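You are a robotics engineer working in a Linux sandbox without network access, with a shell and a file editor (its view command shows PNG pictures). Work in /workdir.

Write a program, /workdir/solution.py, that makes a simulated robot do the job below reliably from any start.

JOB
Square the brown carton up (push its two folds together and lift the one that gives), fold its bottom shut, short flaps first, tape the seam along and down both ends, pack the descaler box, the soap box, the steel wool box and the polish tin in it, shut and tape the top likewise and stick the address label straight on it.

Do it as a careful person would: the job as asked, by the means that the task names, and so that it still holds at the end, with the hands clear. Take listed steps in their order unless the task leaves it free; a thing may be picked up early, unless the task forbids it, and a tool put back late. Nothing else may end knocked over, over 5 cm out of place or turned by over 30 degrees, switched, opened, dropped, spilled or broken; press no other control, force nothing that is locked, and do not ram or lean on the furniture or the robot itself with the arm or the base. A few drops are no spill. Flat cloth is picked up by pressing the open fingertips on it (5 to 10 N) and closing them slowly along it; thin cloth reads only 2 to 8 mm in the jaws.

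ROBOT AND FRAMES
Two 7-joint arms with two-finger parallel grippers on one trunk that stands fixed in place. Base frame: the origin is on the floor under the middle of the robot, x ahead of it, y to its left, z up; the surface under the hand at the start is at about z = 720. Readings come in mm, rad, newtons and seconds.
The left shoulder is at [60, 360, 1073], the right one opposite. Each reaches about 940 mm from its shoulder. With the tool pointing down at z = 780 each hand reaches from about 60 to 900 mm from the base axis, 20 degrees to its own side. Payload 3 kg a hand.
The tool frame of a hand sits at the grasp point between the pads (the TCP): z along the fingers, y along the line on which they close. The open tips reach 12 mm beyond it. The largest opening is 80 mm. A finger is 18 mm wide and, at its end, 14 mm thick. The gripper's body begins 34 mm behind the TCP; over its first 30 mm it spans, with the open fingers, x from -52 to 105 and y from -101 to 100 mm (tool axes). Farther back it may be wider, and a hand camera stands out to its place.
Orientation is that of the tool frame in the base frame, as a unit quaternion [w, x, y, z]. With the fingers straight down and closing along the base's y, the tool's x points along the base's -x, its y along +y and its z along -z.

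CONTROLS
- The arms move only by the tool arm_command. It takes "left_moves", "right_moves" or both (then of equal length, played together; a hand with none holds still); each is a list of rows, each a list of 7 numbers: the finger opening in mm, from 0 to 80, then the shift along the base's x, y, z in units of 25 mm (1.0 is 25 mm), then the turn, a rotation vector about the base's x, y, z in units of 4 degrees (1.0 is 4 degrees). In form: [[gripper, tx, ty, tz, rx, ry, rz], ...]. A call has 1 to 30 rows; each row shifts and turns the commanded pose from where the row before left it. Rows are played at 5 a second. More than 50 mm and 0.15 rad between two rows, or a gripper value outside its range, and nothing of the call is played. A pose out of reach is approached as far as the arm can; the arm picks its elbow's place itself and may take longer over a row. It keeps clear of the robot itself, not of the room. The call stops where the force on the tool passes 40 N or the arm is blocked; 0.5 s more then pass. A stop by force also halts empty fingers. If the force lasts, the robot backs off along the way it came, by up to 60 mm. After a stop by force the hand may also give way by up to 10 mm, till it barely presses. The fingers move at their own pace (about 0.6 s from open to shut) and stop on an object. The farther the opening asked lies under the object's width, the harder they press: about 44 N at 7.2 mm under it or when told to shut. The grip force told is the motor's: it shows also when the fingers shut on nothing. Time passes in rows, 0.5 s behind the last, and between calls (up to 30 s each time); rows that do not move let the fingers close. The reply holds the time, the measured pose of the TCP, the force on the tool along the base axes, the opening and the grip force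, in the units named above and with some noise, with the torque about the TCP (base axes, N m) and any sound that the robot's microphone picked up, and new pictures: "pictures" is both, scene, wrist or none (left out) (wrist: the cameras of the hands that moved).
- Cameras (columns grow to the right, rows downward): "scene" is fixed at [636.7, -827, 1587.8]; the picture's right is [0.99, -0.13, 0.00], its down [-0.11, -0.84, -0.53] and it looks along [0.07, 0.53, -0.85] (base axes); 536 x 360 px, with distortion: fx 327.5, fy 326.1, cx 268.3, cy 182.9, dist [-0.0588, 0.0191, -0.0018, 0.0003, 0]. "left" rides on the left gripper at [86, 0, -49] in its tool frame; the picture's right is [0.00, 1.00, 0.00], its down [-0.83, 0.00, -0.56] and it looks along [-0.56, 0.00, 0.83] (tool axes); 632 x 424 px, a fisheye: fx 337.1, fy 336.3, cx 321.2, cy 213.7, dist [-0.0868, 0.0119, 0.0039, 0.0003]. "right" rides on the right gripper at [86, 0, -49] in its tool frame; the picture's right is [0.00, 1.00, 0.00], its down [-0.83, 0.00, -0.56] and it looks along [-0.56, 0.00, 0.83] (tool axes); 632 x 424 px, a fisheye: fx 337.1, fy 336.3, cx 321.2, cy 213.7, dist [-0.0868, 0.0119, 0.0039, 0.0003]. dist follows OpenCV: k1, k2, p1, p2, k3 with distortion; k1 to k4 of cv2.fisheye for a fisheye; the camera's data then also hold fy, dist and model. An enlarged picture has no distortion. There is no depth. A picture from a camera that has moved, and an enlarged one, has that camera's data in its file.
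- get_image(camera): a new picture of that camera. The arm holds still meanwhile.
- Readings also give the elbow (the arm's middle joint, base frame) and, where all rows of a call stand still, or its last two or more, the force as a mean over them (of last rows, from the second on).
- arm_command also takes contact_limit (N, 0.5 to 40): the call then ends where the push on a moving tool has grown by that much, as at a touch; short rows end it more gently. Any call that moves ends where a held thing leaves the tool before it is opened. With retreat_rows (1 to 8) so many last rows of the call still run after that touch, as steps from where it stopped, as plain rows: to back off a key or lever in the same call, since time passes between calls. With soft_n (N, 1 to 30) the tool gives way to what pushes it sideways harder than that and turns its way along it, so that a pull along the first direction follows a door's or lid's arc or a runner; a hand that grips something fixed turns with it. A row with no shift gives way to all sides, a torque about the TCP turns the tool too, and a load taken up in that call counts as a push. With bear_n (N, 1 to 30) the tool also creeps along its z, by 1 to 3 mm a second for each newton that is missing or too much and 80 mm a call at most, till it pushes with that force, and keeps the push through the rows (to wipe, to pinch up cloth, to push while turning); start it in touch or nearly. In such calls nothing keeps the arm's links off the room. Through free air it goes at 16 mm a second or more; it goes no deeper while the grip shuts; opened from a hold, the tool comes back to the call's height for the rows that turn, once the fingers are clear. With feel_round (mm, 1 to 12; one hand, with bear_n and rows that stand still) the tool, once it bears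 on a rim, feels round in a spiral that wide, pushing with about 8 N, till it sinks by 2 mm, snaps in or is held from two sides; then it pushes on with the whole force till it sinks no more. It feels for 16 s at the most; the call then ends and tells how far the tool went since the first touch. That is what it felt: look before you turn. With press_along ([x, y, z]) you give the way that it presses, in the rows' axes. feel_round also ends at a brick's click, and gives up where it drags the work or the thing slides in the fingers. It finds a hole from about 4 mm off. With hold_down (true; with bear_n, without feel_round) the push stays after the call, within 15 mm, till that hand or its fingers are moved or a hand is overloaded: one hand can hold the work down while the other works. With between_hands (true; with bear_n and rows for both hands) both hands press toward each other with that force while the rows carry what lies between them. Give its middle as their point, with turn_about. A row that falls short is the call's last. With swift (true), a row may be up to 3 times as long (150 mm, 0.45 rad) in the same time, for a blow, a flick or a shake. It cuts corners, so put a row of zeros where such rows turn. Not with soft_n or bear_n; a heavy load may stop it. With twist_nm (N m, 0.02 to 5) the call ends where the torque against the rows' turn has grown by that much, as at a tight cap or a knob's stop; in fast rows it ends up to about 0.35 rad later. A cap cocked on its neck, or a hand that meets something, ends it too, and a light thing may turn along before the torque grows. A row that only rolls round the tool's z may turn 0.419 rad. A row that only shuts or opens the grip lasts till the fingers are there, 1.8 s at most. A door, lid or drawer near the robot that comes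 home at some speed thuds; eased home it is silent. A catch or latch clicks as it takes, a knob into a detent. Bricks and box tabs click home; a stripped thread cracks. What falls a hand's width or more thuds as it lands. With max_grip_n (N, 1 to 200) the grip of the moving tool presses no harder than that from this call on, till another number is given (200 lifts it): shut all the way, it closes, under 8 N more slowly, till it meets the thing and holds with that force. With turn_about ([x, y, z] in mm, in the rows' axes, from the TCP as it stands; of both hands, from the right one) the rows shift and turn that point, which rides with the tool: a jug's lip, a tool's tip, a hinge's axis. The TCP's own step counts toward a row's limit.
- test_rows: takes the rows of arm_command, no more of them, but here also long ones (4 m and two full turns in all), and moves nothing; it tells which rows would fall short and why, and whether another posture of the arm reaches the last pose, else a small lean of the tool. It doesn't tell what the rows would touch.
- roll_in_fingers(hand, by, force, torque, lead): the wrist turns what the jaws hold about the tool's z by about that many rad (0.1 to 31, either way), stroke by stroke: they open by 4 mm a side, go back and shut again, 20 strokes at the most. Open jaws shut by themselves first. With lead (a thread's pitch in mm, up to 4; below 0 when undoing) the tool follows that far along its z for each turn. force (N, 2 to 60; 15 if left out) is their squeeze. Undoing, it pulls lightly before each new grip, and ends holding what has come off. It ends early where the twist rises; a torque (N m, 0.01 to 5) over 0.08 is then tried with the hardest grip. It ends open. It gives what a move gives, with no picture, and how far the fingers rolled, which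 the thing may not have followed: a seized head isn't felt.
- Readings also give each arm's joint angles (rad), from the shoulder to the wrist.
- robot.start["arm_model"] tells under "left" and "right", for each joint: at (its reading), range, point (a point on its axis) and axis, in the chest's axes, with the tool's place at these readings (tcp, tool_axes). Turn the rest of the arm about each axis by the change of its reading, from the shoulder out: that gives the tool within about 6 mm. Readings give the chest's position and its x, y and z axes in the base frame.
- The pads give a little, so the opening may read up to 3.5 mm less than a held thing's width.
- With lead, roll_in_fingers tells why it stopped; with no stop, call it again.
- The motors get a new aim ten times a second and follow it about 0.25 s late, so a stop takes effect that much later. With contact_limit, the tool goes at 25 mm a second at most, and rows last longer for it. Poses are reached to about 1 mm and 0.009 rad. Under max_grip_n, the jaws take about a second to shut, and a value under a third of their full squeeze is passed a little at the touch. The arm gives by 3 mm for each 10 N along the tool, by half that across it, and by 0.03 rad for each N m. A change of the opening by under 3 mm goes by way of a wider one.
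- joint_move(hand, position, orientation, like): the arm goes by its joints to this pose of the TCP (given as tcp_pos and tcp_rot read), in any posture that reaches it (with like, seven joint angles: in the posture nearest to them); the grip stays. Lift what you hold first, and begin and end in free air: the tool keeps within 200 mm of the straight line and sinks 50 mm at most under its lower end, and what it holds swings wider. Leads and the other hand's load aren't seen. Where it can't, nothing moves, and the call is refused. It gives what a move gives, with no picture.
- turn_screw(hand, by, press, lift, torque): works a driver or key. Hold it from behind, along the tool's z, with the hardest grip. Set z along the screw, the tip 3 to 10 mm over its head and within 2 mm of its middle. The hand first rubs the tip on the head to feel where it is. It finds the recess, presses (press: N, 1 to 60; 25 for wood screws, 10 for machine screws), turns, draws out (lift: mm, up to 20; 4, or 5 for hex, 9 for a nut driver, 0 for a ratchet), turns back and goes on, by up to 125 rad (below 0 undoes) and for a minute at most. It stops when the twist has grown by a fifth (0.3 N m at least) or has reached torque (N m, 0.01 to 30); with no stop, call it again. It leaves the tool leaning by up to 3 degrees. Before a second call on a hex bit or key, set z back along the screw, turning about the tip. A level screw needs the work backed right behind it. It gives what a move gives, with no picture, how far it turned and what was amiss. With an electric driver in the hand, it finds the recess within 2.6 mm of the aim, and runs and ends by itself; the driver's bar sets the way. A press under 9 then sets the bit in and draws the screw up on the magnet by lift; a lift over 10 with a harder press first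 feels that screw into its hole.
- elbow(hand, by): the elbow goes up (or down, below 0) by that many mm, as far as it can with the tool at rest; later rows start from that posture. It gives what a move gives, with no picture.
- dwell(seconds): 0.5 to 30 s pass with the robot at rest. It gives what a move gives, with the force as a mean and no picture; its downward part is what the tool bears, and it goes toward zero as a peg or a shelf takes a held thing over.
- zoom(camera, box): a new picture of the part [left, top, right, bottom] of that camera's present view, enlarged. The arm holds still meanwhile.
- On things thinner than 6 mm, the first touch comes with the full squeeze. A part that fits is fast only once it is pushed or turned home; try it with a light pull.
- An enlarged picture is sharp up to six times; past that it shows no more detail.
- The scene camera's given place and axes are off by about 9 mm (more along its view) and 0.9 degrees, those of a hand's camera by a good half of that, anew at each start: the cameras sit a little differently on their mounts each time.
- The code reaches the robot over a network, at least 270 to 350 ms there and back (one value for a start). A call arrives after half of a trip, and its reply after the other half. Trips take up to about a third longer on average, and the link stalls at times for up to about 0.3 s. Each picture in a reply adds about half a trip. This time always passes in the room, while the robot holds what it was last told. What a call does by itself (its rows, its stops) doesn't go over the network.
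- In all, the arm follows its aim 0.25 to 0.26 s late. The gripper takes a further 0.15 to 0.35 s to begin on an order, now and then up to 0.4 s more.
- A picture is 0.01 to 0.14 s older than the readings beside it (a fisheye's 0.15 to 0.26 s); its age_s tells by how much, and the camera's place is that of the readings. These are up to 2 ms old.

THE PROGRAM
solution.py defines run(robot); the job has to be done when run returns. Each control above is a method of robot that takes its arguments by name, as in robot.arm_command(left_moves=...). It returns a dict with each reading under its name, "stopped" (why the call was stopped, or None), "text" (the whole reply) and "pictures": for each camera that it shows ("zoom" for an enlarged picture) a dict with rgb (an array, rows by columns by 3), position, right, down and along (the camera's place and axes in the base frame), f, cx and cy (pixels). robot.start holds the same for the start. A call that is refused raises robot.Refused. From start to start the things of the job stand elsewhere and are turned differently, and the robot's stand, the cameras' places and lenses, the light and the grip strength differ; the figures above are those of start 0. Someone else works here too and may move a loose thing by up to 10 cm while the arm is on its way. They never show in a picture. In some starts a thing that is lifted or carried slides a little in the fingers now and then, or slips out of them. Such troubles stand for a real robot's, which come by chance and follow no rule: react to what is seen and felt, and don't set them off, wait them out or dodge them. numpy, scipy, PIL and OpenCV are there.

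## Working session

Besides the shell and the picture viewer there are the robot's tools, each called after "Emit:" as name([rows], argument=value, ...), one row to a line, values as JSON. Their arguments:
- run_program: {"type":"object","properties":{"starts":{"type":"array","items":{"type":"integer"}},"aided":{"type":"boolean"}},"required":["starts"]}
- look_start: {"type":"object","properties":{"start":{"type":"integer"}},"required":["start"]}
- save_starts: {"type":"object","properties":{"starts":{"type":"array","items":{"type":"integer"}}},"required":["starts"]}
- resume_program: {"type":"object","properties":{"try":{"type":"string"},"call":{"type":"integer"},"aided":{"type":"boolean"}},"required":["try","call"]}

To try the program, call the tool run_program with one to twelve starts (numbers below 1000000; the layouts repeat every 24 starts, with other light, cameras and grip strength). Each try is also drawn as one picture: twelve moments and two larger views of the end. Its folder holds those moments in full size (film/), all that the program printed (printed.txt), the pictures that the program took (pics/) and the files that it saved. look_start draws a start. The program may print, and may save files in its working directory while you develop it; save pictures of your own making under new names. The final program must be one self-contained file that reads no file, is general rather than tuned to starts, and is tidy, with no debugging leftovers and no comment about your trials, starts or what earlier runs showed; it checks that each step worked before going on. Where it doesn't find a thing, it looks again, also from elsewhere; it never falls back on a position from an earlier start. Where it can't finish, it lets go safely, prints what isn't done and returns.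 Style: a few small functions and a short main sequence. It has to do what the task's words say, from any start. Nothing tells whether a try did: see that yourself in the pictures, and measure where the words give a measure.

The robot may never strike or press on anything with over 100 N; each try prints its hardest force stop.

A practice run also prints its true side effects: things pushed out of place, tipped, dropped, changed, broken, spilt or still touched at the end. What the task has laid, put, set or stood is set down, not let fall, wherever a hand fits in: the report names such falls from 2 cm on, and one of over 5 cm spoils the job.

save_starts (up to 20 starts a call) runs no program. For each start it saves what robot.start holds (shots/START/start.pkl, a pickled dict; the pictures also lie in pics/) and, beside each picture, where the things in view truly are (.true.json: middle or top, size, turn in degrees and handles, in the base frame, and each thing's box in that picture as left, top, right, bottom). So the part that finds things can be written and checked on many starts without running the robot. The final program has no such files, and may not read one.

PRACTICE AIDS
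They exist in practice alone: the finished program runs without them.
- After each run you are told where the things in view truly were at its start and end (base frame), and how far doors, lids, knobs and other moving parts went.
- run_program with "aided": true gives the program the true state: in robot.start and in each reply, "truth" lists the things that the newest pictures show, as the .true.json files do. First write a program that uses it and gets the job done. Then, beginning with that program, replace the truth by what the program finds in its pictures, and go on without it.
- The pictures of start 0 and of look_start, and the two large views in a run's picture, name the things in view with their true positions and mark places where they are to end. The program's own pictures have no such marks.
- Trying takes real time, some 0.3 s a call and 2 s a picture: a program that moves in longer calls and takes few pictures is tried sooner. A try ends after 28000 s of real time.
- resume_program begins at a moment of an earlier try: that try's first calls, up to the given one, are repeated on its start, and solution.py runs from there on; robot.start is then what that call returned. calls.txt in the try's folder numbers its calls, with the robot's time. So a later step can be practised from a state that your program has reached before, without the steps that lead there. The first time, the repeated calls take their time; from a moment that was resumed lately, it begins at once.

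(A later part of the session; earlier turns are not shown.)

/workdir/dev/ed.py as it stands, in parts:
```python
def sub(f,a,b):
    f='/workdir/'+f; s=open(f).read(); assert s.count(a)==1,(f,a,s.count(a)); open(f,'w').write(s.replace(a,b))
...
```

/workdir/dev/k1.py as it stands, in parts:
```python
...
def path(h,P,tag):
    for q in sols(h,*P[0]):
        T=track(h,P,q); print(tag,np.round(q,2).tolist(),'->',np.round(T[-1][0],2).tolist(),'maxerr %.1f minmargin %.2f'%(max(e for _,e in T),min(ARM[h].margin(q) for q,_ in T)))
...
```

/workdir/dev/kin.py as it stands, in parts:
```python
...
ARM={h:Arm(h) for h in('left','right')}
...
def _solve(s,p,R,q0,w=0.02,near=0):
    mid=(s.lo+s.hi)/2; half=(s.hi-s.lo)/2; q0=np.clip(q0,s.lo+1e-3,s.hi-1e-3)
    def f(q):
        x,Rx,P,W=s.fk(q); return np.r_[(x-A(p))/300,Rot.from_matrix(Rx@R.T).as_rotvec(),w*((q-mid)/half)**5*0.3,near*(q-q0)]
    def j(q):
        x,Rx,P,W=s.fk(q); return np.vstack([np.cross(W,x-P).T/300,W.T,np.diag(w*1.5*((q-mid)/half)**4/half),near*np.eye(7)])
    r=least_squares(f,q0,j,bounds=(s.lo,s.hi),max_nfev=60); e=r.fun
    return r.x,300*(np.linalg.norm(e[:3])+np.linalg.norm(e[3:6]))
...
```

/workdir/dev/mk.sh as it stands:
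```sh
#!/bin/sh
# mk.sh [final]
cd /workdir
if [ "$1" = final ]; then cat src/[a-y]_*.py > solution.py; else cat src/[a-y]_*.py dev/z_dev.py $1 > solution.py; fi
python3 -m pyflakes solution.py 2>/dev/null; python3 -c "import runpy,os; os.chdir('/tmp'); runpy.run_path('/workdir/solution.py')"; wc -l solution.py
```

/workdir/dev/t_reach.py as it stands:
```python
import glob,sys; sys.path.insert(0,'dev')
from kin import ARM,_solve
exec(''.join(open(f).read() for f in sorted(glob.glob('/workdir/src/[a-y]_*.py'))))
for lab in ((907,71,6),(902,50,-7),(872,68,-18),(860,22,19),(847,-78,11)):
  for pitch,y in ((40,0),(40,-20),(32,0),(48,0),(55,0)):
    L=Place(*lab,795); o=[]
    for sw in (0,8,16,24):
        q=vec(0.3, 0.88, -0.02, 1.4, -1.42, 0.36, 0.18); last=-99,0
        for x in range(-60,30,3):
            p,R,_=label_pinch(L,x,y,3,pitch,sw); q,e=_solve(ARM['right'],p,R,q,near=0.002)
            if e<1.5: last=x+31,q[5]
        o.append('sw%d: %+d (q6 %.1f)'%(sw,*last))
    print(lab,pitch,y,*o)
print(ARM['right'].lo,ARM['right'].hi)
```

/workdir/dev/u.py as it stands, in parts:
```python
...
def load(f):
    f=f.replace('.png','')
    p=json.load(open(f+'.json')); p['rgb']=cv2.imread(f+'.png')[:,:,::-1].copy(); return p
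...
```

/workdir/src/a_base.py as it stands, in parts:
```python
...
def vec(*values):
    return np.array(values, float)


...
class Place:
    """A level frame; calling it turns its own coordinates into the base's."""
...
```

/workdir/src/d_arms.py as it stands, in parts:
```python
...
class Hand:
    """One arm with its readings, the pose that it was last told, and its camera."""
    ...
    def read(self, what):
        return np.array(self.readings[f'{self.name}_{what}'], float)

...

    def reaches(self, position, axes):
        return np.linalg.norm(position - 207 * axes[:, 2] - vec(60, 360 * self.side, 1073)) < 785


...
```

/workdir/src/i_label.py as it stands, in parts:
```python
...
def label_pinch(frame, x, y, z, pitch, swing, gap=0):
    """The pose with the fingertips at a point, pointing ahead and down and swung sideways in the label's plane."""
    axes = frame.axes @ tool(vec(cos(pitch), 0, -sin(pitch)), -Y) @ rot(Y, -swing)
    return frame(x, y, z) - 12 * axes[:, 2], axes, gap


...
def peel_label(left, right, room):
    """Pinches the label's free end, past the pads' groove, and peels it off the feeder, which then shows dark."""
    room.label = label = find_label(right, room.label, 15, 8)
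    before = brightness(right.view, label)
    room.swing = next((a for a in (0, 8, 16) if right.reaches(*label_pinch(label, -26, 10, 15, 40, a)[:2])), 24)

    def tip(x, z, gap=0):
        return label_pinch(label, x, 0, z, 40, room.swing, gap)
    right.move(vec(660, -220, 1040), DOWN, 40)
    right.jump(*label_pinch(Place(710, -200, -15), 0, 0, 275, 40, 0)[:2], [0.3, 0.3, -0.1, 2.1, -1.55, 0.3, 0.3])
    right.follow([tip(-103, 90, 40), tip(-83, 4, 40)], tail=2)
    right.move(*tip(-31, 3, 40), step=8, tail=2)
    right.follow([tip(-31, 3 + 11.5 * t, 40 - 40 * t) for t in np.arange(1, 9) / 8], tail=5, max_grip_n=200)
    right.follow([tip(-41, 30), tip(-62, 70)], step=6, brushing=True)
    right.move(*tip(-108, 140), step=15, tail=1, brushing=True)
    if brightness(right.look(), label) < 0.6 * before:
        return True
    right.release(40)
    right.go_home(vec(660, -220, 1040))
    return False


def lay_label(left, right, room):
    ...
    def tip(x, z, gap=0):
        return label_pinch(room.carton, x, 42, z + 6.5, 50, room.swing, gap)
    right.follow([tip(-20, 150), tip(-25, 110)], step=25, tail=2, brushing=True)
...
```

```bash
cd /workdir; cat src/g_tape.py; cat dev/z_dev.py; cat dev/an.sh; cat dev/insp.py
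```

```text
# ---------------------------------------------------------------- the tape

HANDLE, GUN_GRIP, ROLLER = vec(-65, -17, 28), vec(-28.5, -17, 28), vec(141.5, -50.5, 29)
TAPE_DOWN = 47


class Gun:
    """The tape gun in a hand, at work on a carton."""

    def __init__(self, hand, box):
        self.hand, self.box, self.to_roller = hand, box, ROLLER - GUN_GRIP

    def pose(self, x, z, slope):
        """The hand's pose with the roller at a point in the plane of the seam and the handle at a slope."""
        axes = self.box.axes @ rot(Y, slope) @ rot(X, 90)
        return self.box(x, 0, z) - axes @ self.to_roller, axes @ DOWN, 0

    def follow(self, path, **options):
        self.hand.follow([self.pose(*at) for at in path], **options)

    def roller(self):
        position, axes = self.hand.pose()
        return self.box.local(position + axes @ DOWN.T @ self.to_roller)


def drag_gun(right, room, offset=0):
    """Slides the gun over the table to its place or near it, and leaves the fingers loosely round its handle."""
    place = find_gun(right, room.gun, 20, 10)
    right.move(place(*HANDLE) + 50 * Z, place.axes @ DOWN, 56, tail=1)
    if right.touch(-50 * Z, 6) or not right.grip(19, 25):
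        raise Stopped('the tape gun was not caught')
    right.move(room.gun(*HANDLE) + offset, room.gun.axes @ DOWN, step=12, tail=1)
    right.release(32)


def take_gun(right, room):
    """Takes the gun with a finger against its roll, which keeps the handle from prying the jaws open."""
    drag_gun(right, room, vec(-20, 10, 0))
    right.shift(room.gun.axes @ (GUN_GRIP - HANDLE + 6 * X), step=6, tail=1)
    right.grip(19, 25)
    right.shift(15 * Z, step=5)
    right.follow([(right.aim[0] + vec(-5, 5, 30), None, 0), (vec(640, room.carton.origin[1] - 300, 940), None, 0)], step=18)
    return Gun(right, room.carton)


def return_gun(right, room):
    right.move(room.gun(*GUN_GRIP) + vec(-6, 3, 150), room.gun.axes @ DOWN, step=25)
    right.shift(-100 * Z, step=25, tail=1)
    right.touch(-60 * Z)
    right.release(56)
    right.follow([(right.aim[0] + offset, None, None) for offset in (-15 * X, vec(-15, 0, 200))])


def tape_far_end(gun):
    """Sets the tape on the far wall and rolls it up. A weak grip gives like a spring, so the wrist winds it up."""
    hand, (along, across, _) = gun.hand, gun.box.axes.T
    position, axes, _ = gun.pose(170, 50, 50)
    hand.move(position + vec(-60, -180, 0), axes, step=25)
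    gun.follow([(170, 50, 50), (165, 0, 65), (147, -TAPE_DOWN, 89)], tail=2)
    winding = np.interp(hand.read('finger_force'), (22, 32), (11, 0))
    hand.touch(-25 * along, 3)
    rise, axes = -2 - gun.roller()[2], hand.aim[1]
    hand.move(axes=rot(across, winding) @ axes)
    hand.bear(6, -along, tail=3)
    hand.bear(6, -along, Z * rise, step=6)
    hand.move(axes=axes)


def climb_edge(gun):
    """Rolls over the far edge on to the seam, and higher if a flap stands in the roller's way."""
    hand, radius = gun.hand, gun.roller()[0] - 121.25
    gun.follow([(121 + radius * cos(a), 3 + 17 * sin(a), 89 - a / 18) for a in range(15, 91, 15)] + [(108, 18, 82)], tail=3)
    for _ in range(5):
        if hand.read('contact_force') @ gun.box.axes[:, 0] < 2.5 and hand.read('opening') < 22.9:
            return hand.bear(8, tail=5)
        hand.shift(6 * Z, tail=3)
    raise Stopped('the roller hangs on the edge')


def tape_near_end(gun):
    """Rolls the tape over the near edge and down the wall, and cuts it."""
    hand, along = gun.hand, gun.box.axes[:, 0]
    gun.to_roller[0] += gun.roller()[2] - 16.5
    x, _, z = gun.roller()
    gun.follow([(x, z, slope) for slope in range(76, 39, -6)], tail=1)
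    hand.bear(6, tail=6)
    z = gun.roller()[2]
    gun.follow([(-121 - 13 * sin(a), z - 14 + 13 * cos(a), 40 - a / 3) for a in range(0, 91, 15)] + [(-134, z - 22, 6)], tail=2)
    hand.bear(5.5, along, tail=6)
    hand.bear(5.5, along, Z * (-TAPE_DOWN - gun.roller()[2]), step=6)
    if hand.read('contact_force')[2] > -1:
        raise Stopped('the roller hangs on the edge')
    x = gun.roller()[0]
    gun.follow([(x, -TAPE_DOWN, slope) for slope in range(12, 53, 4)], tail=2)
    gun.follow([(x - 30, 8 - TAPE_DOWN, 55), (-170, 60, 50)])


def run_gun(left, gun):
    """Tells whether tape was heard to come off the roll all the way, and to be cut only at the end."""
    hand = gun.hand
    hand.heard = ''
    tape_far_end(gun)
    climb_edge(gun)
    if hand.heard.split('snap')[-1].count('rip') < 2:
        return False
    press_at(left, gun.box, -30, 76)
    hand.heard = ''
    hand.bear(8, offset=gun.box.axes[:, 0] * (-109 - gun.roller()[0]), step=8)
    if hand.heard.count('rip') < 3 or 'snap' in hand.heard:
        return False
    tape_near_end(gun)
    return 'snap' in hand.heard


def shows_tape(view, box):
    """The tape's colour is deeper than the card's; it must show on both sides of the seam from end to end."""
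    def depth(y):
        colours = view.colours(patch(box, (-105, 105), (y - 2, y + 2), 7))
        return np.median(1 - colours.min(-1) / (colours.max(-1) + 1), 0)
    return np.mean(np.minimum(depth(-12), depth(12)) > np.median(depth(-55)) + 0.12) > 0.9


def lay_tape(left, right, room):
    """Lays one strip with the gun, which goes back to its place whatever comes of it."""
    gun, laid = take_gun(right, room), False
    with contextlib.suppress(Stopped):
        laid = run_gun(left, gun)
    position, axes, _ = gun.pose(-100, 80, 50)
    try:
        for goal in ((right.aim[0] + Z * max(65 - gun.roller()[2], 0), None), (position - 150 * Y, axes)):
            with contextlib.suppress(Short):
                right.move(*goal, step=25, tail=1)
        right.aim = right.pose()
        if not right.load:
            raise Stopped('the tape gun has slipped out of the fingers')
        return_gun(right, room)
    except Stopped:
        right.back_off()
    room.carton = find_shut(right, room.carton)
    return laid and shows_tape(right.view, room.carton)


def gun_is_back(left, right, room):
    if find_gun(right, room.gun, 20, 10).near(room.gun, 30, 20):
        return True
    drag_gun(right, room)
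    right.shift(200 * Z)
    return False


def tape_seam(left, right, room):
    """Tapes the seam that the left hand holds, and sees that the flaps then stay shut by themselves."""
    attempt('the tape does not take', lay_tape, left, right, room, tries=4)
    lift_off(left)
    attempt('the tape gun is not back in its place', gun_is_back, left, right, room)
    room.carton = find_shut(right, room.carton)


# ---------------------------------------------------------------- turning the carton over

def pinch_leg(left, right, room):
    """Pinches the right top flap from the near end, while the left hand keeps the carton from sliding."""
    box = room.carton
    axes, grasp = box.axes @ tool(X, Z), box(-107, -86.5, 744 - BOTTOM_UP)
    way = [vec(560, -680, 950), vec(465, -600, 920), grasp + vec(-55, -60, 156), grasp + vec(-50, -10, 86), grasp - 40 * axes[:, 2]]
    right.move(vec(620, -680, 1000), DOWN, 32)
    press_at(left, box, -30, 0, 20)
    right.jump(way[0], axes, [-1.8, 1.0, 0.9, 2.7, 2.3, 1.16, -0.63])
    right.follow([(position, axes, 32) for position in way[1:]], tail=2)
    right.move(grasp, step=6, tail=1)
    right.grip(1.5, 5)
    lift_off(left)
    if not right.load:
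        right.release(32)
        right.follow([(position, axes, 32) for position in way[::-1]], brushing=True)
        right.go_home(vec(600, -680, 1050))
        room.carton = find_shut(right, box)
    return right.load


def turn_over(left, right, room):
    """Rolls the carton over onto its taped bottom."""
    attempt('a top flap was not caught', pinch_leg, left, right, room)
    left.go_home(vec(480, 260, 1080))
    box, (start, axes) = room.carton, right.aim
    room.carton = room.workplace(UPRIGHT)
    start, end = start + 30 * Z, room.carton(-134, 92, 907 - UPRIGHT)
    right.follow([(start + (end - start) * t + Z * 40 * sin(180 * t), rot(Z, -box.yaw * t) @ rot(box.axes[:, 0], 180 * t) @ axes, 0)
                  for t in np.linspace(0, 1, 29)], tail=2)
    right.touch(-40 * Z)
    right.release(16)
    right.shift(-34 * X, step=8)
    start = right.aim[0]
    right.follow([(start + vec(0, -175, 15) * t, rot(X, 180 - 180 * t) @ tool(X, Z), 16) for t in np.linspace(0, 1, 7)]
                 + [(vec(465, -620, 900), None, 16), (vec(560, -680, 950), None, 16)])
    right.go_home(vec(600, -680, 1050))
    room.carton = find_open(right, room.carton, UNFOLDED)[0]


# ======== development only
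import pickle, sys, time, traceback
np.set_printoptions(precision=1, suppress=True, linewidth=220)
LOG = open('log.txt', 'w', buffering=1)
def log(*a): print(*a, file=LOG)
class Spy:
    def __init__(s, robot):
        s.r, s.start, s.Refused, s.n, s.truth, s.fresh, s.looks = robot, robot.start, robot.Refused, 0, {}, {}, []
        s.aided = 'truth' in robot.start
    def __getattr__(s, name):
        def call(**k):
            st = [f for f in traceback.extract_stack() if f.filename.endswith('solution.py')]
            where = [f for f in st if f.name not in ('call', 'travel', 'play', 'follow', 'move', 'shift', 'run', 'job', 'touch', 'bear', 'grip', 'jump', 'wait', 'look', 'rise', '<lambda>', 'attempt', 'spied', 'seek', 'scene', 'release', 'go_home', 'job', '<genexpr>')]
            tag = '/'.join(f.name for f in where[-2:]) + (':%d' % where[-1].lineno if where else '')
            try: r = getattr(s.r, name)(**k)
            except Exception as e: log('REFUSED', tag, name, e); raise
            s.n += 1
            if r.get('pictures') and 'truth' in r: s.fresh = {t['name']: t for t in r['truth']}; s.truth.update(s.fresh)
            hs = [h for h in (LEFT, RIGHT) if h + '_moves' in k or k.get('hand') == h]
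            ex = [t for t in r['text'].split('\n') if t and not t.startswith(('clock', 'left_', 'right_', 'chest', 'stopped')) and 'so far' not in t and 'allow a turn' not in t and 'picture' not in t.lower()]
            o = ' '.join(f"{h[0]}{np.round(r[h+'_tcp_pos']).astype(int).tolist()} F{np.round(r[h+'_contact_force']).astype(int).tolist()} M{np.round(r[h+'_moment'],1).tolist()} g{r[h+'_opening']}" + (f" q{np.round(r[h+'_joint angles'],1).tolist()}" if name == 'joint_move' or ex else '') for h in hs).replace(', ', ',')
            stop = r.get('stopped') and ('touch' if 'as was asked' in r['stopped'] else 'STOP ' + r['stopped'][11:100])
            if name != 'get_image' or 'heard' in r['text']: log(s.n, '%.0fs' % r.get('clock', 0), tag, 'J' if name == 'joint_move' else 'B' if 'bear_n' in k else '', o, stop or '', 'TXT %s' % [e[:170] for e in ex] if ex else '')
            s.last = r
            return r
        return call
    def scene(s):
        if not s.aided: return {}
        T = dict(s.fresh); s.get_image(camera='scene'); T.update(s.fresh); return T
def brief(T):
    c = T.get('brown carton')
    o = {n[13:].replace(' flap', '').replace('bottom', 'B').replace('top', 'T').replace(' ', ''): round(t['now']) for n, t in T.items() if 'now' in t and 'carton' in n and abs(t['now']) > 2 and ('wall' not in n or 'back' in n)}
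    return f"{c and (c['centre'], c['yaw'], c['tilt'])} {o}"
def true_box(T, z):
    c = T['brown carton']; skew = T.get('brown carton back wall', {'now': 92})['now'] - 90
    up = z < 850
    p = vec(*c['centre']) + rot(Z, c['yaw']) @ vec(1.5 * skew, -86.5 if up else 86.5, 0)
    return Place(p[0], p[1], c['yaw'], z, 1)
def show(p): return f'({p.origin[0]:.1f},{p.origin[1]:.1f}/{p.yaw:.1f} s{p.score:.2f})'
def diff(p, q, per=360): return f'ERR({p.origin[0]-q.origin[0]:.1f},{p.origin[1]-q.origin[1]:.1f}/{wrap(p.yaw-q.yaw,per):.1f})'
_look = Hand.look
def look(self, *a):
    v = _look(self, *a); S.view = (S.n, self.name, self.mount, v.picture); S.truth_at_look = dict(S.fresh); return v
Hand.look = look
def keep(name, T, a):
    S.looks.append((name, getattr(S, 'view', None), T, [x for x in a if isinstance(x, (dict, str)) and 'Place' not in repr(x)], [(*x.origin, x.yaw) for x in a if isinstance(x, Place)])); pickle.dump(S.looks, open('looks.pkl', 'wb'))
def spy(name, after, scene=True):
    f = globals()[name]
    def spied(*a, **k):
        miss = None
        try: r = f(*a, **k)
        except Failed as e: log('   MISS', name, e); r = None; miss = e
        T = S.scene() if scene else dict(S.fresh); keep(name, T, a)
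        try: r2 = after(r, T, *a)
        except KeyError as e: r2 = None; S.aided and log('   no truth', name, e)
        if r2 is not None: log('   BAD FIND')
        if miss: raise miss
        return r
    globals()[name] = spied
def judge(r, t, per=360):
    if r: log('      ', diff(r, t, per))
    return t if not r or np.linalg.norm((r.origin - t.origin)[:2]) > 9 or abs(wrap(r.yaw - t.yaw, per)) > 5 else None
def _flat(r, T, *a):
    log('   flat', r and (show(r[0]), r[1]), brief(T)); c = T['brown carton']; r and judge(r[0], Place(*c['centre'][:2], c['yaw'] + 90))
def _lying(r, T, *a):
    log('   lying', r and show(r), brief(T)); c = T['brown carton']; return judge(r, Place(*c['centre'][:2], c['yaw'] + 90))
def _gun(r, T, *a):
    log('   gun', r and show(r)); c = T['blue tape gun']; judge(r, Place(*c['centre'][:2], c['yaw']))
def _label(r, T, *a):
    c = T.get('address label'); log('   label', r and show(r), c and (c['centre'], c['yaw'], c['tilt'], c['foot_top_z'])); c = T['address label']
    return judge(r, Place(*c['centre'][:2], c['yaw'] + 90, c['centre'][2]))
def _state(r, T, *a): log('   state', r if isinstance(r, (bool, np.bool_)) else '', brief(T), [(n, T[n]['centre'], T[n].get('yaw'), T[n].get('tilt')) for n in ('blue tape gun',) if n in T])
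def _open(r, T, right, guess, angles, *a):
    log('   box', r and (show(r[0]), [float(v) for v in r[1].values()][:2]), brief(T))
    t = true_box(T, guess.origin[2]); up = guess.origin[2] < 850; k = 'top' if up else 'bottom'
    A = {fl: T.get(f'brown carton {n} {k} flap', {'now': angles[fl]})['now'] for fl, n in ((FAR, 'right'), (NEAR, 'left'))}
    if judge(r and r[0], t) or max(abs(r[1][f] - A[f]) for f in A) > 12: return t, {**angles, **A}
def _shut(r, T, right, guess):
    log('   shut', r and show(r), brief(T)); return judge(r, true_box(T, guess.origin[2]))
def _goods(r, T, *a):
    room = next(x for x in a if isinstance(x, Room)); b = room.carton
    log('   goods', r if r is None else np.round(r).tolist(), [(n[:4], np.round(b.local(vec(*T[n]['centre']))).tolist(), T[n].get('yaw'), T[n].get('tilt')) for n in GOODS if n in T and abs(b.local(vec(*T[n]['centre']))[1]) < 100])
def _plan(r, T, *a):
    if r: h, spot = r; log('   plan', a[3], h.hand.name, h.turn, h.height, np.round(h.axes[:, 2], 2).tolist(), spot and show(spot))
def _picked(r, T, room, name, hold):
    p, R = hold.hand.pose(); t = T[name]; log('   in hand', r, R.T @ (vec(*t['centre']) - p), t['tilt'], 'want', hold.axes.T @ (vec(0, 0, GOODS[name][0][2] / 2) - hold.tip) + (0, 0, 12))
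_fg = Room.find_good
def find_good(self, view, name):
    r = _fg(self, view, name); t = S.fresh.get(name); keep('good', dict(S.fresh), [name])
    log('   good', name, r and show(r), r and t and diff(r, Place(*t['centre'][:2], t['yaw'] if 'box' in name else 0), 180)); return r
Room.find_good = find_good
_st = shows_tape
def shows_tape(v, b): r = _st(v, b); log('   shows tape', r); return r
_br = brightness
def brightness(v, l): r = _br(v, l); log('   brightness', r); return r
_tne = tape_near_end
def tape_near_end(gun):
    h = gun.hand; t = None
    if S.aided: h.look(); p, R = h.pose(); t = S.fresh.get('blue tape gun')
    log('   gun in hand', t and -DOWN @ R.T @ (vec(*t['centre']) - p), 'roller', gun.roller(), 'ff', h.read('finger_force')); _tne(gun)
for n, f, sc in (('find_flat', _flat, 0), ('find_gun', _gun, 0), ('find_lying', _lying, 1), ('find_label', _label, 0), ('find_laid_label', _label, 1), ('find_open', _open, 1), ('find_shut', _shut, 1), ('take_over', _state, 1),
                 ('lay_tape', _state, 1), ('look_in', _goods, 0), ('plan_pick', _plan, 0), ('pick', _picked, 1)): spy(n, f, sc)
def dump(o): return ('P', *o.origin, o.yaw) if isinstance(o, Place) else {k: dump(v) for k, v in o.items()} if isinstance(o, dict) else o
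def undump(o): return Place(o[1], o[2], o[4], o[3]) if isinstance(o, tuple) and o[0] == 'P' else {k: undump(v) for k, v in o.items()} if isinstance(o, dict) else o
def marked(k, what, step):
    def job(left, right, room):
        S.room = (left, right, room); log('=====', k, what, 'after call', S.n)
        pickle.dump((S.n, dump(room.__dict__), [(h.mount, h.aim, h.gap, h.load) for h in (left, right)]), open(f'state{k}.pkl', 'wb')); step(left, right, room)
    return what, job
STEPS = tuple(marked(k, *s) for k, s in enumerate(STEPS))
def resumed(robot, folder, k):
    global S
    S = Spy(robot); left, right = Hand(S, LEFT), Hand(S, RIGHT); room = Room.__new__(Room)
    S.n, d, hs = pickle.load(open(f'/workdir/runs/{folder}/state{k}.pkl', 'rb')); room.__dict__ = undump(d)
    for h, v in zip((left, right), hs): h.mount, h.aim, h.gap, h.load = v
    return left, right, room
_run = run
def run(robot):
    global S
    S = Spy(robot)
    try: _run(S)
    except Exception: log(traceback.format_exc()); print(traceback.format_exc()[-100:])
    try:
        if S.aided and getattr(S, 'room', None) and S.room[2].carton.origin[2] == UPRIGHT:
            _, right, room = S.room; b = room.carton; right.rise(1050)
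            for at, h in (((-215, 0, 130), -90), ((0, 0, 250), -90), ((180, -20, 110), -130)): right.look(*overhead(*b(*at), h, 0)); keep('inspect', {}, [])
            right.move(*overhead(600, -600, 1080))
    except Exception: log(traceback.format_exc())
    try: log('END', S.n, brief(S.scene()))
    except Exception: pass
#!/bin/sh
# anomalies in runs
for r in "$@"; do echo "#### $r"; grep -E "STOP|BAD FIND|MISS|leant|out of reach|REFUSED|Traceback|thud|shows tape False|back_off:|=====" /workdir/runs/$r/log.txt | grep -v "crease_short.*held thing" | sed -e 's/ M\[[^]]*\]//g' -e 's/ q\[[^]]*\]//g' -e 's/  */ /g' -e "s/'//g" -e 's/approached as far as the arm can//' -e 's/===== \(.\) .* after call/=\1@/' -e 's/; the commanded.*TXT/ TXT/' | cut -c1-190 | awk '/^=/{printf "%s ",$0;n=1;next}{if(n)print "";n=0;print}END{print ""}'; done
exec(open('/workdir/dev/tl.py').read())
rows=[]
for run in sys.argv[1:]:
    ims=[v.rgb[40:340,90:540] for name,v,T,a,pl,n in looks(run) if name=='inspect']
    if len(ims)==3: rows.append(np.hstack(ims))
save('/tmp/a.png',np.vstack(rows))
```

```bash
cd /workdir; python3 dev/t_reach.py; python3 - <<'E'
import json,glob
for s in range(24):
    for f in glob.glob(f'shots/{s}/pics/*scene*.true.json')+glob.glob(f'shots/{s}/*scene*.true.json'):
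        T=json.load(open(f)); T=T if isinstance(T,list) else T.get('things',T)
        for t in T:
            if t['name']=='address label': print(s,t['centre'],round(t['yaw']+90))
        break
E
```

```text
(907, 71, 6) 40 0 sw0: -11 (q6 0.3) sw8: -8 (q6 0.2) sw16: -8 (q6 0.1) sw24: -8 (q6 0.1)
(907, 71, 6) 40 -20 sw0: -2 (q6 0.3) sw8: +1 (q6 0.2) sw16: +1 (q6 0.1) sw24: +1 (q6 0.1)
(907, 71, 6) 32 0 sw0: -8 (q6 0.2) sw8: -8 (q6 0.1) sw16: -11 (q6 -0.1) sw24: -11 (q6 -0.1)
(907, 71, 6) 48 0 sw0: -17 (q6 0.5) sw8: -11 (q6 0.4) sw16: -11 (q6 0.3) sw24: -8 (q6 0.3)
(907, 71, 6) 55 0 sw0: -29 (q6 0.6) sw8: -20 (q6 0.5) sw16: -17 (q6 0.4) sw24: -14 (q6 0.4)
(902, 50, -7) 40 0 sw0: -11 (q6 0.5) sw8: +1 (q6 0.4) sw16: +4 (q6 0.2) sw24: +4 (q6 0.1)
(902, 50, -7) 40 -20 sw0: +7 (q6 0.5) sw8: +16 (q6 0.3) sw16: +19 (q6 0.2) sw24: +19 (q6 0.1)
(902, 50, -7) 32 0 sw0: -5 (q6 0.5) sw8: +4 (q6 0.3) sw16: +4 (q6 0.1) sw24: +1 (q6 -0.0)
(902, 50, -7) 48 0 sw0: -20 (q6 0.6) sw8: -5 (q6 0.5) sw16: +1 (q6 0.3) sw24: +4 (q6 0.2)
(902, 50, -7) 55 0 sw0: -29 (q6 0.7) sw8: -14 (q6 0.6) sw16: -5 (q6 0.5) sw24: -2 (q6 0.3)
(872, 68, -18) 40 0 sw0: -17 (q6 0.7) sw8: +7 (q6 0.6) sw16: +22 (q6 0.4) sw24: +28 (q6 0.2)
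(872, 68, -18) 40 -20 sw0: +7 (q6 0.7) sw8: +31 (q6 0.5) sw16: +43 (q6 0.3) sw24: +46 (q6 0.2)
(872, 68, -18) 32 0 sw0: -14 (q6 0.7) sw8: +10 (q6 0.5) sw16: +25 (q6 0.3) sw24: +28 (q6 0.1)
(872, 68, -18) 48 0 sw0: -29 (q6 0.8) sw8: -2 (q6 0.6) sw16: +16 (q6 0.5) sw24: +25 (q6 0.3)
(872, 68, -18) 55 0 sw0: -99 (q6 0.0) sw8: -11 (q6 0.7) sw16: +7 (q6 0.5) sw24: +19 (q6 0.4)
(860, 22, 19) 40 0 sw0: +58 (q6 0.2) sw8: +58 (q6 0.1) sw16: +58 (q6 0.2) sw24: +58 (q6 0.3)
(860, 22, 19) 40 -20 sw0: +58 (q6 0.1) sw8: +58 (q6 0.1) sw16: +58 (q6 0.2) sw24: +58 (q6 0.3)
(860, 22, 19) 32 0 sw0: +58 (q6 0.0) sw8: +58 (q6 0.0) sw16: +58 (q6 0.1) sw24: +58 (q6 0.2)
(860, 22, 19) 48 0 sw0: +55 (q6 0.4) sw8: +55 (q6 0.3) sw16: +55 (q6 0.4) sw24: +52 (q6 0.5)
(860, 22, 19) 55 0 sw0: +46 (q6 0.5) sw8: +46 (q6 0.5) sw16: +46 (q6 0.5) sw24: +43 (q6 0.6)
(847, -78, 11) 40 0 sw0: +58 (q6 0.1) sw8: +58 (q6 0.0) sw16: +58 (q6 -0.1) sw24: +58 (q6 -0.1)
(847, -78, 11) 40 -20 sw0: +58 (q6 0.1) sw8: +58 (q6 0.0) sw16: +58 (q6 -0.1) sw24: +58 (q6 -0.0)
(847, -78, 11) 32 0 sw0: +58 (q6 0.1) sw8: +58 (q6 -0.0) sw16: +58 (q6 -0.1) sw24: +58 (q6 -0.2)
(847, -78, 11) 48 0 sw0: +58 (q6 0.2) sw8: +58 (q6 0.1) sw16: +58 (q6 0.1) sw24: +58 (q6 0.2)
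(847, -78, 11) 55 0 sw0: +58 (q6 0.3) sw8: +58 (q6 0.2) sw16: +58 (q6 0.2) sw24: +58 (q6 0.3)
[-2.9 -1.7 -2.9  0.1 -2.9 -0.6 -3.6] [2.9 1.7 2.9 3.  2.9 3.1 2.1]
0 [875.0, -74.0, 795.0] 11
1 [858.0, 61.0, 795.0] 11
2 [860.0, 22.0, 795.0] 19
3 [907.0, 71.0, 795.0] 6
4 [874.0, -74.0, 795.0] -7
5 [869.0, 77.0, 795.0] 0
6 [852.0, 66.0, 795.0] -4
7 [863.0, 94.0, 795.0] 3
8 [864.0, 68.0, 795.0] 1
9 [857.0, 102.0, 795.0] 1
10 [873.0, 31.0, 795.0] 7
11 [893.0, -43.0, 795.0] -23
12 [872.0, 68.0, 795.0] -18
13 [882.0, 62.0, 795.0] -10
14 [892.0, 43.0, 795.0] 3
15 [889.0, 58.0, 795.0] 2
16 [879.0, 39.0, 795.0] 14
17 [902.0, -50.0, 795.0] -10
18 [847.0, -78.0, 795.0] 11
19 [902.0, 50.0, 795.0] -7
20 [884.0, 25.0, 795.0] 0
21 [884.0, 25.0, 795.0] 0
22 [884.0, 25.0, 795.0] 0
23 [884.0, 25.0, 795.0] 0
```

```bash
cd /workdir; python3 - <<'E'
exec(open('dev/ed.py').read())
sub('src/d_arms.py','''    def reaches(self, position, axes):
        return np.linalg.norm(position - 207 * axes[:, 2] - vec(60, 360 * self.side, 1073)) < 785''','''    def reaches(self, position, axes, spare=0):
        return np.linalg.norm(position - 207 * axes[:, 2] - vec(60, 360 * self.side, 1073)) < 785 - spare''')
sub('src/i_label.py','''    room.swing = next((a for a in (0, 8, 16) if right.reaches(*label_pinch(label, -26, 10, 15, 40, a)[:2])), 24)

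    def tip(x, z, gap=0):
        return label_pinch(label, x, 0, z, 40, room.swing, gap)''','''    room.aside, room.swing = next(((y, swing) for y, swing in ((0, 0), (0, 8), (0, 16), (-11, 16))
                                   if right.reaches(*label_pinch(label, -31, y, 3, 40, swing)[:2], 30)), (-22, 16))

    def tip(x, z, gap=0):
        return label_pinch(label, x, room.aside, z, 40, room.swing, gap)''')
sub('src/i_label.py','label_pinch(room.carton, x, 42, z + 6.5','label_pinch(room.carton, x, 42 + room.aside, z + 6.5')
E
cat > dev/t_reach2.py <<'E'
import glob,sys,json; sys.path.insert(0,'dev')
from kin import ARM,_solve
exec(''.join(open(f).read() for f in sorted(glob.glob('/workdir/src/[a-y]_*.py'))))
class H: side=-1
for s in range(21):
    f=(glob.glob(f'shots/{s}/pics/*scene*.true.json')+glob.glob(f'shots/{s}/*scene*.true.json'))[0]
    T=json.load(open(f)); T=T if isinstance(T,list) else T.get('things',T); t=[t for t in T if t['name']=='address label'][0]
    L=Place(*t['centre'][:2],t['yaw']+90,795)
    y,sw=next(((y, swing) for y, swing in ((0, 0), (0, 8), (0, 16), (-11, 16)) if Hand.reaches(H,*label_pinch(L, -31, y, 3, 40, swing)[:2], 30)), (-22, 16))
    q=vec(0.3, 0.88, -0.02, 1.4, -1.42, 0.36, 0.18); last=-99
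    for x in range(-60,30,3):
        p,R,_=label_pinch(L,x,y,3,40,sw); q,e=_solve(ARM['right'],p,R,q,near=0.002)
        if e<1.5: last=x+31
    print(s,t['centre'][:2],round(L.yaw),y,sw,last)
E
python3 dev/t_reach2.py; grep -n "swing" src/e_square.py
```

```text
0 [875.0, -74.0] 11 0 0 58
1 [858.0, 61.0] 11 0 0 43
2 [860.0, 22.0] 19 0 0 58
3 [907.0, 71.0] 6 -22 16 1
4 [874.0, -74.0] -7 0 0 58
5 [869.0, 77.0] 0 0 8 25
6 [852.0, 66.0] -4 0 0 37
7 [863.0, 94.0] 3 0 8 22
8 [864.0, 68.0] 1 0 0 28
9 [857.0, 102.0] 1 0 8 22
10 [873.0, 31.0] 7 0 0 43
11 [893.0, -43.0] -23 0 8 49
12 [872.0, 68.0] -18 -11 16 34
13 [882.0, 62.0] -10 0 16 19
14 [892.0, 43.0] 3 0 8 19
15 [889.0, 58.0] 2 0 8 16
16 [879.0, 39.0] 14 0 0 34
17 [902.0, -50.0] -10 0 0 43
18 [847.0, -78.0] 11 0 0 58
19 [902.0, 50.0] -7 -11 16 13
20 [884.0, 25.0] 0 0 0 31
```

```bash
cd /workdir; sh dev/mk.sh
```

```text
1607 solution.py
```

Emit:
run_program(starts=[195,211,204,196,201,207,209,205,192,194,198,200], aided=true)

```text
start 195: the program ran to its end; ended at 1207 s after 511 calls; force stops 1, the hardest at 41 N; side effects: none; picture: runs/086_start195/film.png
truly, at the start (base frame, mm): brown carton middle [711.0, -297.0, 722.0], turned -75.0 degrees; descaler box middle [702.0, 74.0, 751.0], turned 78.0 degrees; brown carton inside top [668.0, -309.0, 808.0], turned -75.0 degrees; soap box middle [678.0, -33.0, 742.0], turned 78.0 degrees; steel wool box middle [792.0, 54.0, 747.0], turned 78.0 degrees; polish tin middle [768.0, -53.0, 741.0], turned -12.0 degrees; address label middle [907.0, 71.0, 795.0], turned -84.0 degrees; brown carton left bottom flap middle [615.0, -288.0, 729.0], turned to 0.0 degrees (shut 90.0, open 0.0); brown carton front bottom flap middle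 [620.0, -322.0, 722.0], turned to 0.0 degrees (shut 90.0, open 0.0); brown carton left wall middle [701.0, -264.0, 729.0], turned to 2.0 degrees (shut 90.0, open 0.0); brown carton back bottom flap middle [666.0, -486.0, 732.0], turned to 0.0 degrees (shut 90.0, open 0.0); brown carton back wall middle [756.0, -461.0, 732.0], turned to 178.0 degrees (shut 90.0, open 0.0); brown carton left top flap middle [788.0, -240.0, 729.0], turned to 0.0 degrees (shut 90.0, open 0.0); orange t-shirt middle [678.0, 315.0, 751.0]; grey board middle [734.0, 11.0, 723.0], turned -12.0 degrees; brown carton front top flap middle [801.0, -272.0, 722.0], turned to 0.0 degrees (shut 90.0, open 0.0)
truly, at the end (base frame, mm): brown carton middle [632.0, -230.0, 772.0], turned 0.0 degrees; descaler box middle [636.0, -286.0, 780.0], turned 90.0 degrees; soap box middle [632.0, -283.0, 739.0], turned 90.0 degrees; steel wool box middle [723.0, -283.0, 748.0], turned 91.0 degrees; address label middle [605.0, -275.0, 825.0], turned -89.0 degrees; brown carton front top flap middle [632.0, -273.0, 823.0], turned to 89.8 degrees (shut 90.0, open 0.0); brown carton right top flap middle [714.0, -318.0, 819.0], turned to 89.7 degrees (shut 90.0, open 0.0); brown carton back top flap middle [639.0, -360.0, 823.0], turned to 89.8 degrees (shut 90.0, open 0.0); brown carton left top flap middle [557.0, -315.0, 816.0], turned to 93.7 degrees (shut 90.0, open 0.0); brown carton right wall middle [757.0, -317.0, 772.0], turned to 87.7 degrees (shut 90.0, open 0.0); brown carton left wall middle [514.0, -317.0, 772.0], turned to 87.7 degrees (shut 90.0, open 0.0); brown carton back wall middle [639.0, -404.0, 772.0], turned to 92.3 degrees (shut 90.0, open 0.0); grey board middle [734.0, 11.0, 723.0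], turned -12.0 degrees
truly, parts that move: brown carton left bottom flap turns from 90 (shut) to 0 (open) degrees: 0 at the start, -0.2 to 155.2 on the way, 89.7 at the end; brown carton front bottom flap turns from 90 (shut) to 0 (open) degrees: 0 at the start, 0 to 90.4 on the way, 90 at the end; brown carton left wall turns from 90 (shut) to 0 (open) degrees: 2 at the start, 2 to 131.7 on the way, 87.7 at the end; brown carton back bottom flap turns from 90 (shut) to 0 (open) degrees: 0 at the start, -3 to 90.4 on the way, 90 at the end; brown carton back wall turns from 90 (shut) to 0 (open) degrees: 178 at the start, 48.3 to 178 on the way, 92.3 at the end; brown carton left top flap turns from 90 (shut) to 0 (open) degrees: 0 at the start, 0 to 158.2 on the way, 93.7 at the end; brown carton front top flap turns from 90 (shut) to 0 (open) degrees: 0 at the start, -0.3 to 90.4 on the way, 89.8 at the end; brown carton back top flap turns from 90 (shut) to 0 (open) degrees: 0 at the start, -5.2 to 90.3 on the way, 89.8 at the end
Stopped: right hand out of reach, approached as far as the arm can: row 6 (row 6: joint 6 at its end (1 is at the shoulder); short by 4.0 mm and 0.0 rad). Not done: stick the label on

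start 211: the program ran to its end; ended at 483 s after 177 calls; force stops 0; side effects: none; picture: runs/086_start211/film.png
truly, at the start (base frame, mm): brown carton middle [678.0, -288.0, 722.0], turned -97.0 degrees; descaler box middle [745.0, 51.0, 751.0], turned -16.0 degrees; brown carton inside top [634.0, -283.0, 808.0], turned -97.0 degrees; soap box middle [639.0, 81.0, 742.0], turned -16.0 degrees; steel wool box middle [720.0, -37.0, 747.0], turned -16.0 degrees; polish tin middle [614.0, -8.0, 741.0], turned -106.0 degrees; address label middle [902.0, 50.0, 795.0], turned -97.0 degrees; grey board middle [679.0, 23.0, 723.0], turned -106.0 degrees; brown carton front bottom flap middle [585.0, -277.0, 722.0], turned to 0.0 degrees (shut 90.0, open 0.0); brown carton back bottom flap middle [565.0, -446.0, 732.0], turned to 0.0 degrees (shut 90.0, open 0.0); brown carton left bottom flap middle [593.0, -243.0, 729.0], turned to 0.0 degrees (shut 90.0, open 0.0); orange t-shirt middle [678.0, 315.0, 751.0]; brown carton back wall middle [658.0, -457.0, 732.0], turned to 178.0 degrees (shut 90.0, open 0.0); brown carton left wall middle [682.0, -254.0, 729.0], turned to 2.0 degrees (shut 90.0, open 0.0); wash basket middle [800.0, 305.0, 762.0], turned -90.0 degrees
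truly, at the end (base frame, mm): brown carton middle [630.0, -369.0, 856.0], turned -3.0 degrees; descaler box middle [745.0, 51.0, 751.0], turned -16.0 degrees; brown carton inside top [635.0, -283.0, 901.0], turned -3.0 degrees; soap box middle [639.0, 81.0, 742.0], turned -16.0 degrees; steel wool box middle [720.0, -37.0, 747.0], turned -16.0 degrees; polish tin middle [614.0, -8.0, 741.0], turned -106.0 degrees; address label middle [902.0, 50.0, 795.0], turned -97.0 degrees; brown carton back bottom flap middle [642.0, -230.0, 934.0], turned to 52.0 degrees (shut 90.0, open 0.0); brown carton front bottom flap middle [632.0, -335.0, 933.0], turned to 53.5 degrees (shut 90.0, open 0.0); brown carton left bottom flap middle [558.0, -279.0, 901.0], turned to 93.3 degrees (shut 90.0, open 0.0); brown carton right bottom flap middle [716.0, -286.0, 902.0], turned to 92.1 degrees (shut 90.0, open 0.0); brown carton back wall middle [644.0, -196.0, 856.0], turned to 91.6 degrees (shut 90.0, open 0.0); brown carton left wall middle [515.0, -276.0, 856.0], turned to 88.4 degrees (shut 90.0, open 0.0); brown carton left top flap middle [515.0, -276.0, 767.0], turned to 0.0 degrees (shut 90.0, open 0.0); brown carton back top flap middle [644.0, -198.0, 763.0], turned to 2.0 degrees (shut 90.0, open 0.0); brown carton front top flap middle [630.0, -370.0, 763.0], turned to -0.9 degrees (shut 90.0, open 0.0)
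truly, parts that move: brown carton front bottom flap turns from 90 (shut) to 0 (open) degrees: 0 at the start, 0 to 90.4 on the way, 53.5 at the end; brown carton back bottom flap turns from 90 (shut) to 0 (open) degrees: 0 at the start, -3.1 to 88.1 on the way, 52 at the end; brown carton left bottom flap turns from 90 (shut) to 0 (open) degrees: 0 at the start, 0 to 155.3 on the way, 93.3 at the end; brown carton back wall turns from 90 (shut) to 0 (open) degrees: 178 at the start, 47 to 178 on the way, 91.6 at the end; brown carton left wall turns from 90 (shut) to 0 (open) degrees: 2 at the start, 2 to 133 on the way, 88.4 at the end; brown carton back top flap turns from 90 (shut) to 0 (open) degrees: 0 at the start, 0 to 5.3 on the way, 2 at the end; brown carton left top flap turns from 90 (shut) to 0 (open) degrees: 0 at the start, 0 to 0 on the way, 0 at the end; brown carton front top flap turns from 90 (shut) to 0 (open) degrees: 0 at the start, -3.7 to 1.5 on the way, -0.9 at the end
Stopped: the tape gun was not found. Not done: tape the bottom, turn the carton over, pack the goods, fold the top shut, tape the top, stick the label on

start 204: the program ran to its end; ended at 1189 s after 503 calls; force stops 0; side effects: none; picture: runs/086_start204/film.png
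truly, at the start (base frame, mm): brown carton middle [709.0, -298.0, 722.0], turned -89.0 degrees; descaler box middle [634.0, -58.0, 751.0], turned -170.0 degrees; brown carton inside top [665.0, -299.0, 808.0], turned -89.0 degrees; soap box middle [743.0, -40.0, 742.0], turned -170.0 degrees; steel wool box middle [619.0, 32.0, 747.0], turned -170.0 degrees; polish tin middle [727.0, 51.0, 741.0], turned 100.0 degrees; address label middle [872.0, 68.0, 795.0], turned -108.0 degrees; brown carton front bottom flap middle [615.0, -300.0, 722.0], turned to 0.0 degrees (shut 90.0, open 0.0); brown carton left bottom flap middle [619.0, -265.0, 729.0], turned to 0.0 degrees (shut 90.0, open 0.0); brown carton back bottom flap middle [618.0, -470.0, 732.0], turned to 0.0 degrees (shut 90.0, open 0.0); brown carton right bottom flap middle [623.0, -505.0, 725.0], turned to -0.0 degrees (shut 90.0, open 0.0); brown carton left wall middle [709.0, -263.0, 729.0], turned to 2.0 degrees (shut 90.0, open 0.0); brown carton back wall middle [712.0, -468.0, 732.0], turned to 178.0 degrees (shut 90.0, open 0.0); orange t-shirt middle [678.0, 315.0, 751.0]
truly, at the end (base frame, mm): brown carton middle [628.0, -232.0, 772.0], turned 0.0 degrees; descaler box middle [637.0, -293.0, 780.0], turned -90.0 degrees; soap box middle [632.0, -285.0, 739.0], turned -91.0 degrees; steel wool box middle [720.0, -286.0, 748.0], turned -89.0 degrees; polish tin middle [626.0, -359.0, 739.0], turned 9.0 degrees; address label middle [598.0, -276.0, 825.0], turned -90.0 degrees; brown carton back top flap middle [633.0, -363.0, 823.0], turned to 89.8 degrees (shut 90.0, open 0.0); brown carton back wall middle [633.0, -406.0, 772.0], turned to 92.0 degrees (shut 90.0, open 0.0); blue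 tape gun middle [719.0, -688.0, 749.0], turned -9.0 degrees; brown carton left top flap middle [551.0, -317.0, 817.0], turned to 93.0 degrees (shut 90.0, open 0.0); orange t-shirt middle [678.0, 315.0, 751.0]; brown carton right top flap middle [709.0, -321.0, 819.0], turned to 89.9 degrees (shut 90.0, open 0.0); brown carton front top flap middle [627.0, -275.0, 823.0], turned to 90.2 degrees (shut 90.0, open 0.0); brown carton left wall middle [508.0, -319.0, 772.0], turned to 88.0 degrees (shut 90.0, open 0.0); brown carton back bottom flap middle [633.0, -363.0, 722.0], turned to 90.0 degrees (shut 90.0, open 0.0); brown carton right wall middle [752.0, -320.0, 772.0], turned to 88.0 degrees (shut 90.0, open 0.0)
truly, parts that move: brown carton front bottom flap turns from 90 (shut) to 0 (open) degrees: 0 at the start, 0 to 90.4 on the way, 90 at the end; brown carton left bottom flap turns from 90 (shut) to 0 (open) degrees: 0 at the start, 0 to 155.3 on the way, 89.7 at the end; brown carton back bottom flap turns from 90 (shut) to 0 (open) degrees: 0 at the start, -3.1 to 90.4 on the way, 90 at the end; brown carton right bottom flap turns from 90 (shut) to 0 (open) degrees: -0 at the start, -0 to 157 on the way, 89.8 at the end; brown carton left wall turns from 90 (shut) to 0 (open) degrees: 2 at the start, 2 to 133.1 on the way, 88 at the end; brown carton back wall turns from 90 (shut) to 0 (open) degrees: 178 at the start, 46.9 to 178 on the way, 92 at the end; brown carton left top flap turns from 90 (shut) to 0 (open) degrees: 0 at the start, 0 to 155.4 on the way, 93 at the end; brown carton front top flap turns from 90 (shut) to 0 (open) degrees: 0 at the start, -1.3 to 90.4 on the way, 90.2 at the end

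start 196: the program ran to its end; ended at 1063 s after 463 calls; force stops 0; side effects: none; picture: runs/086_start196/film.png
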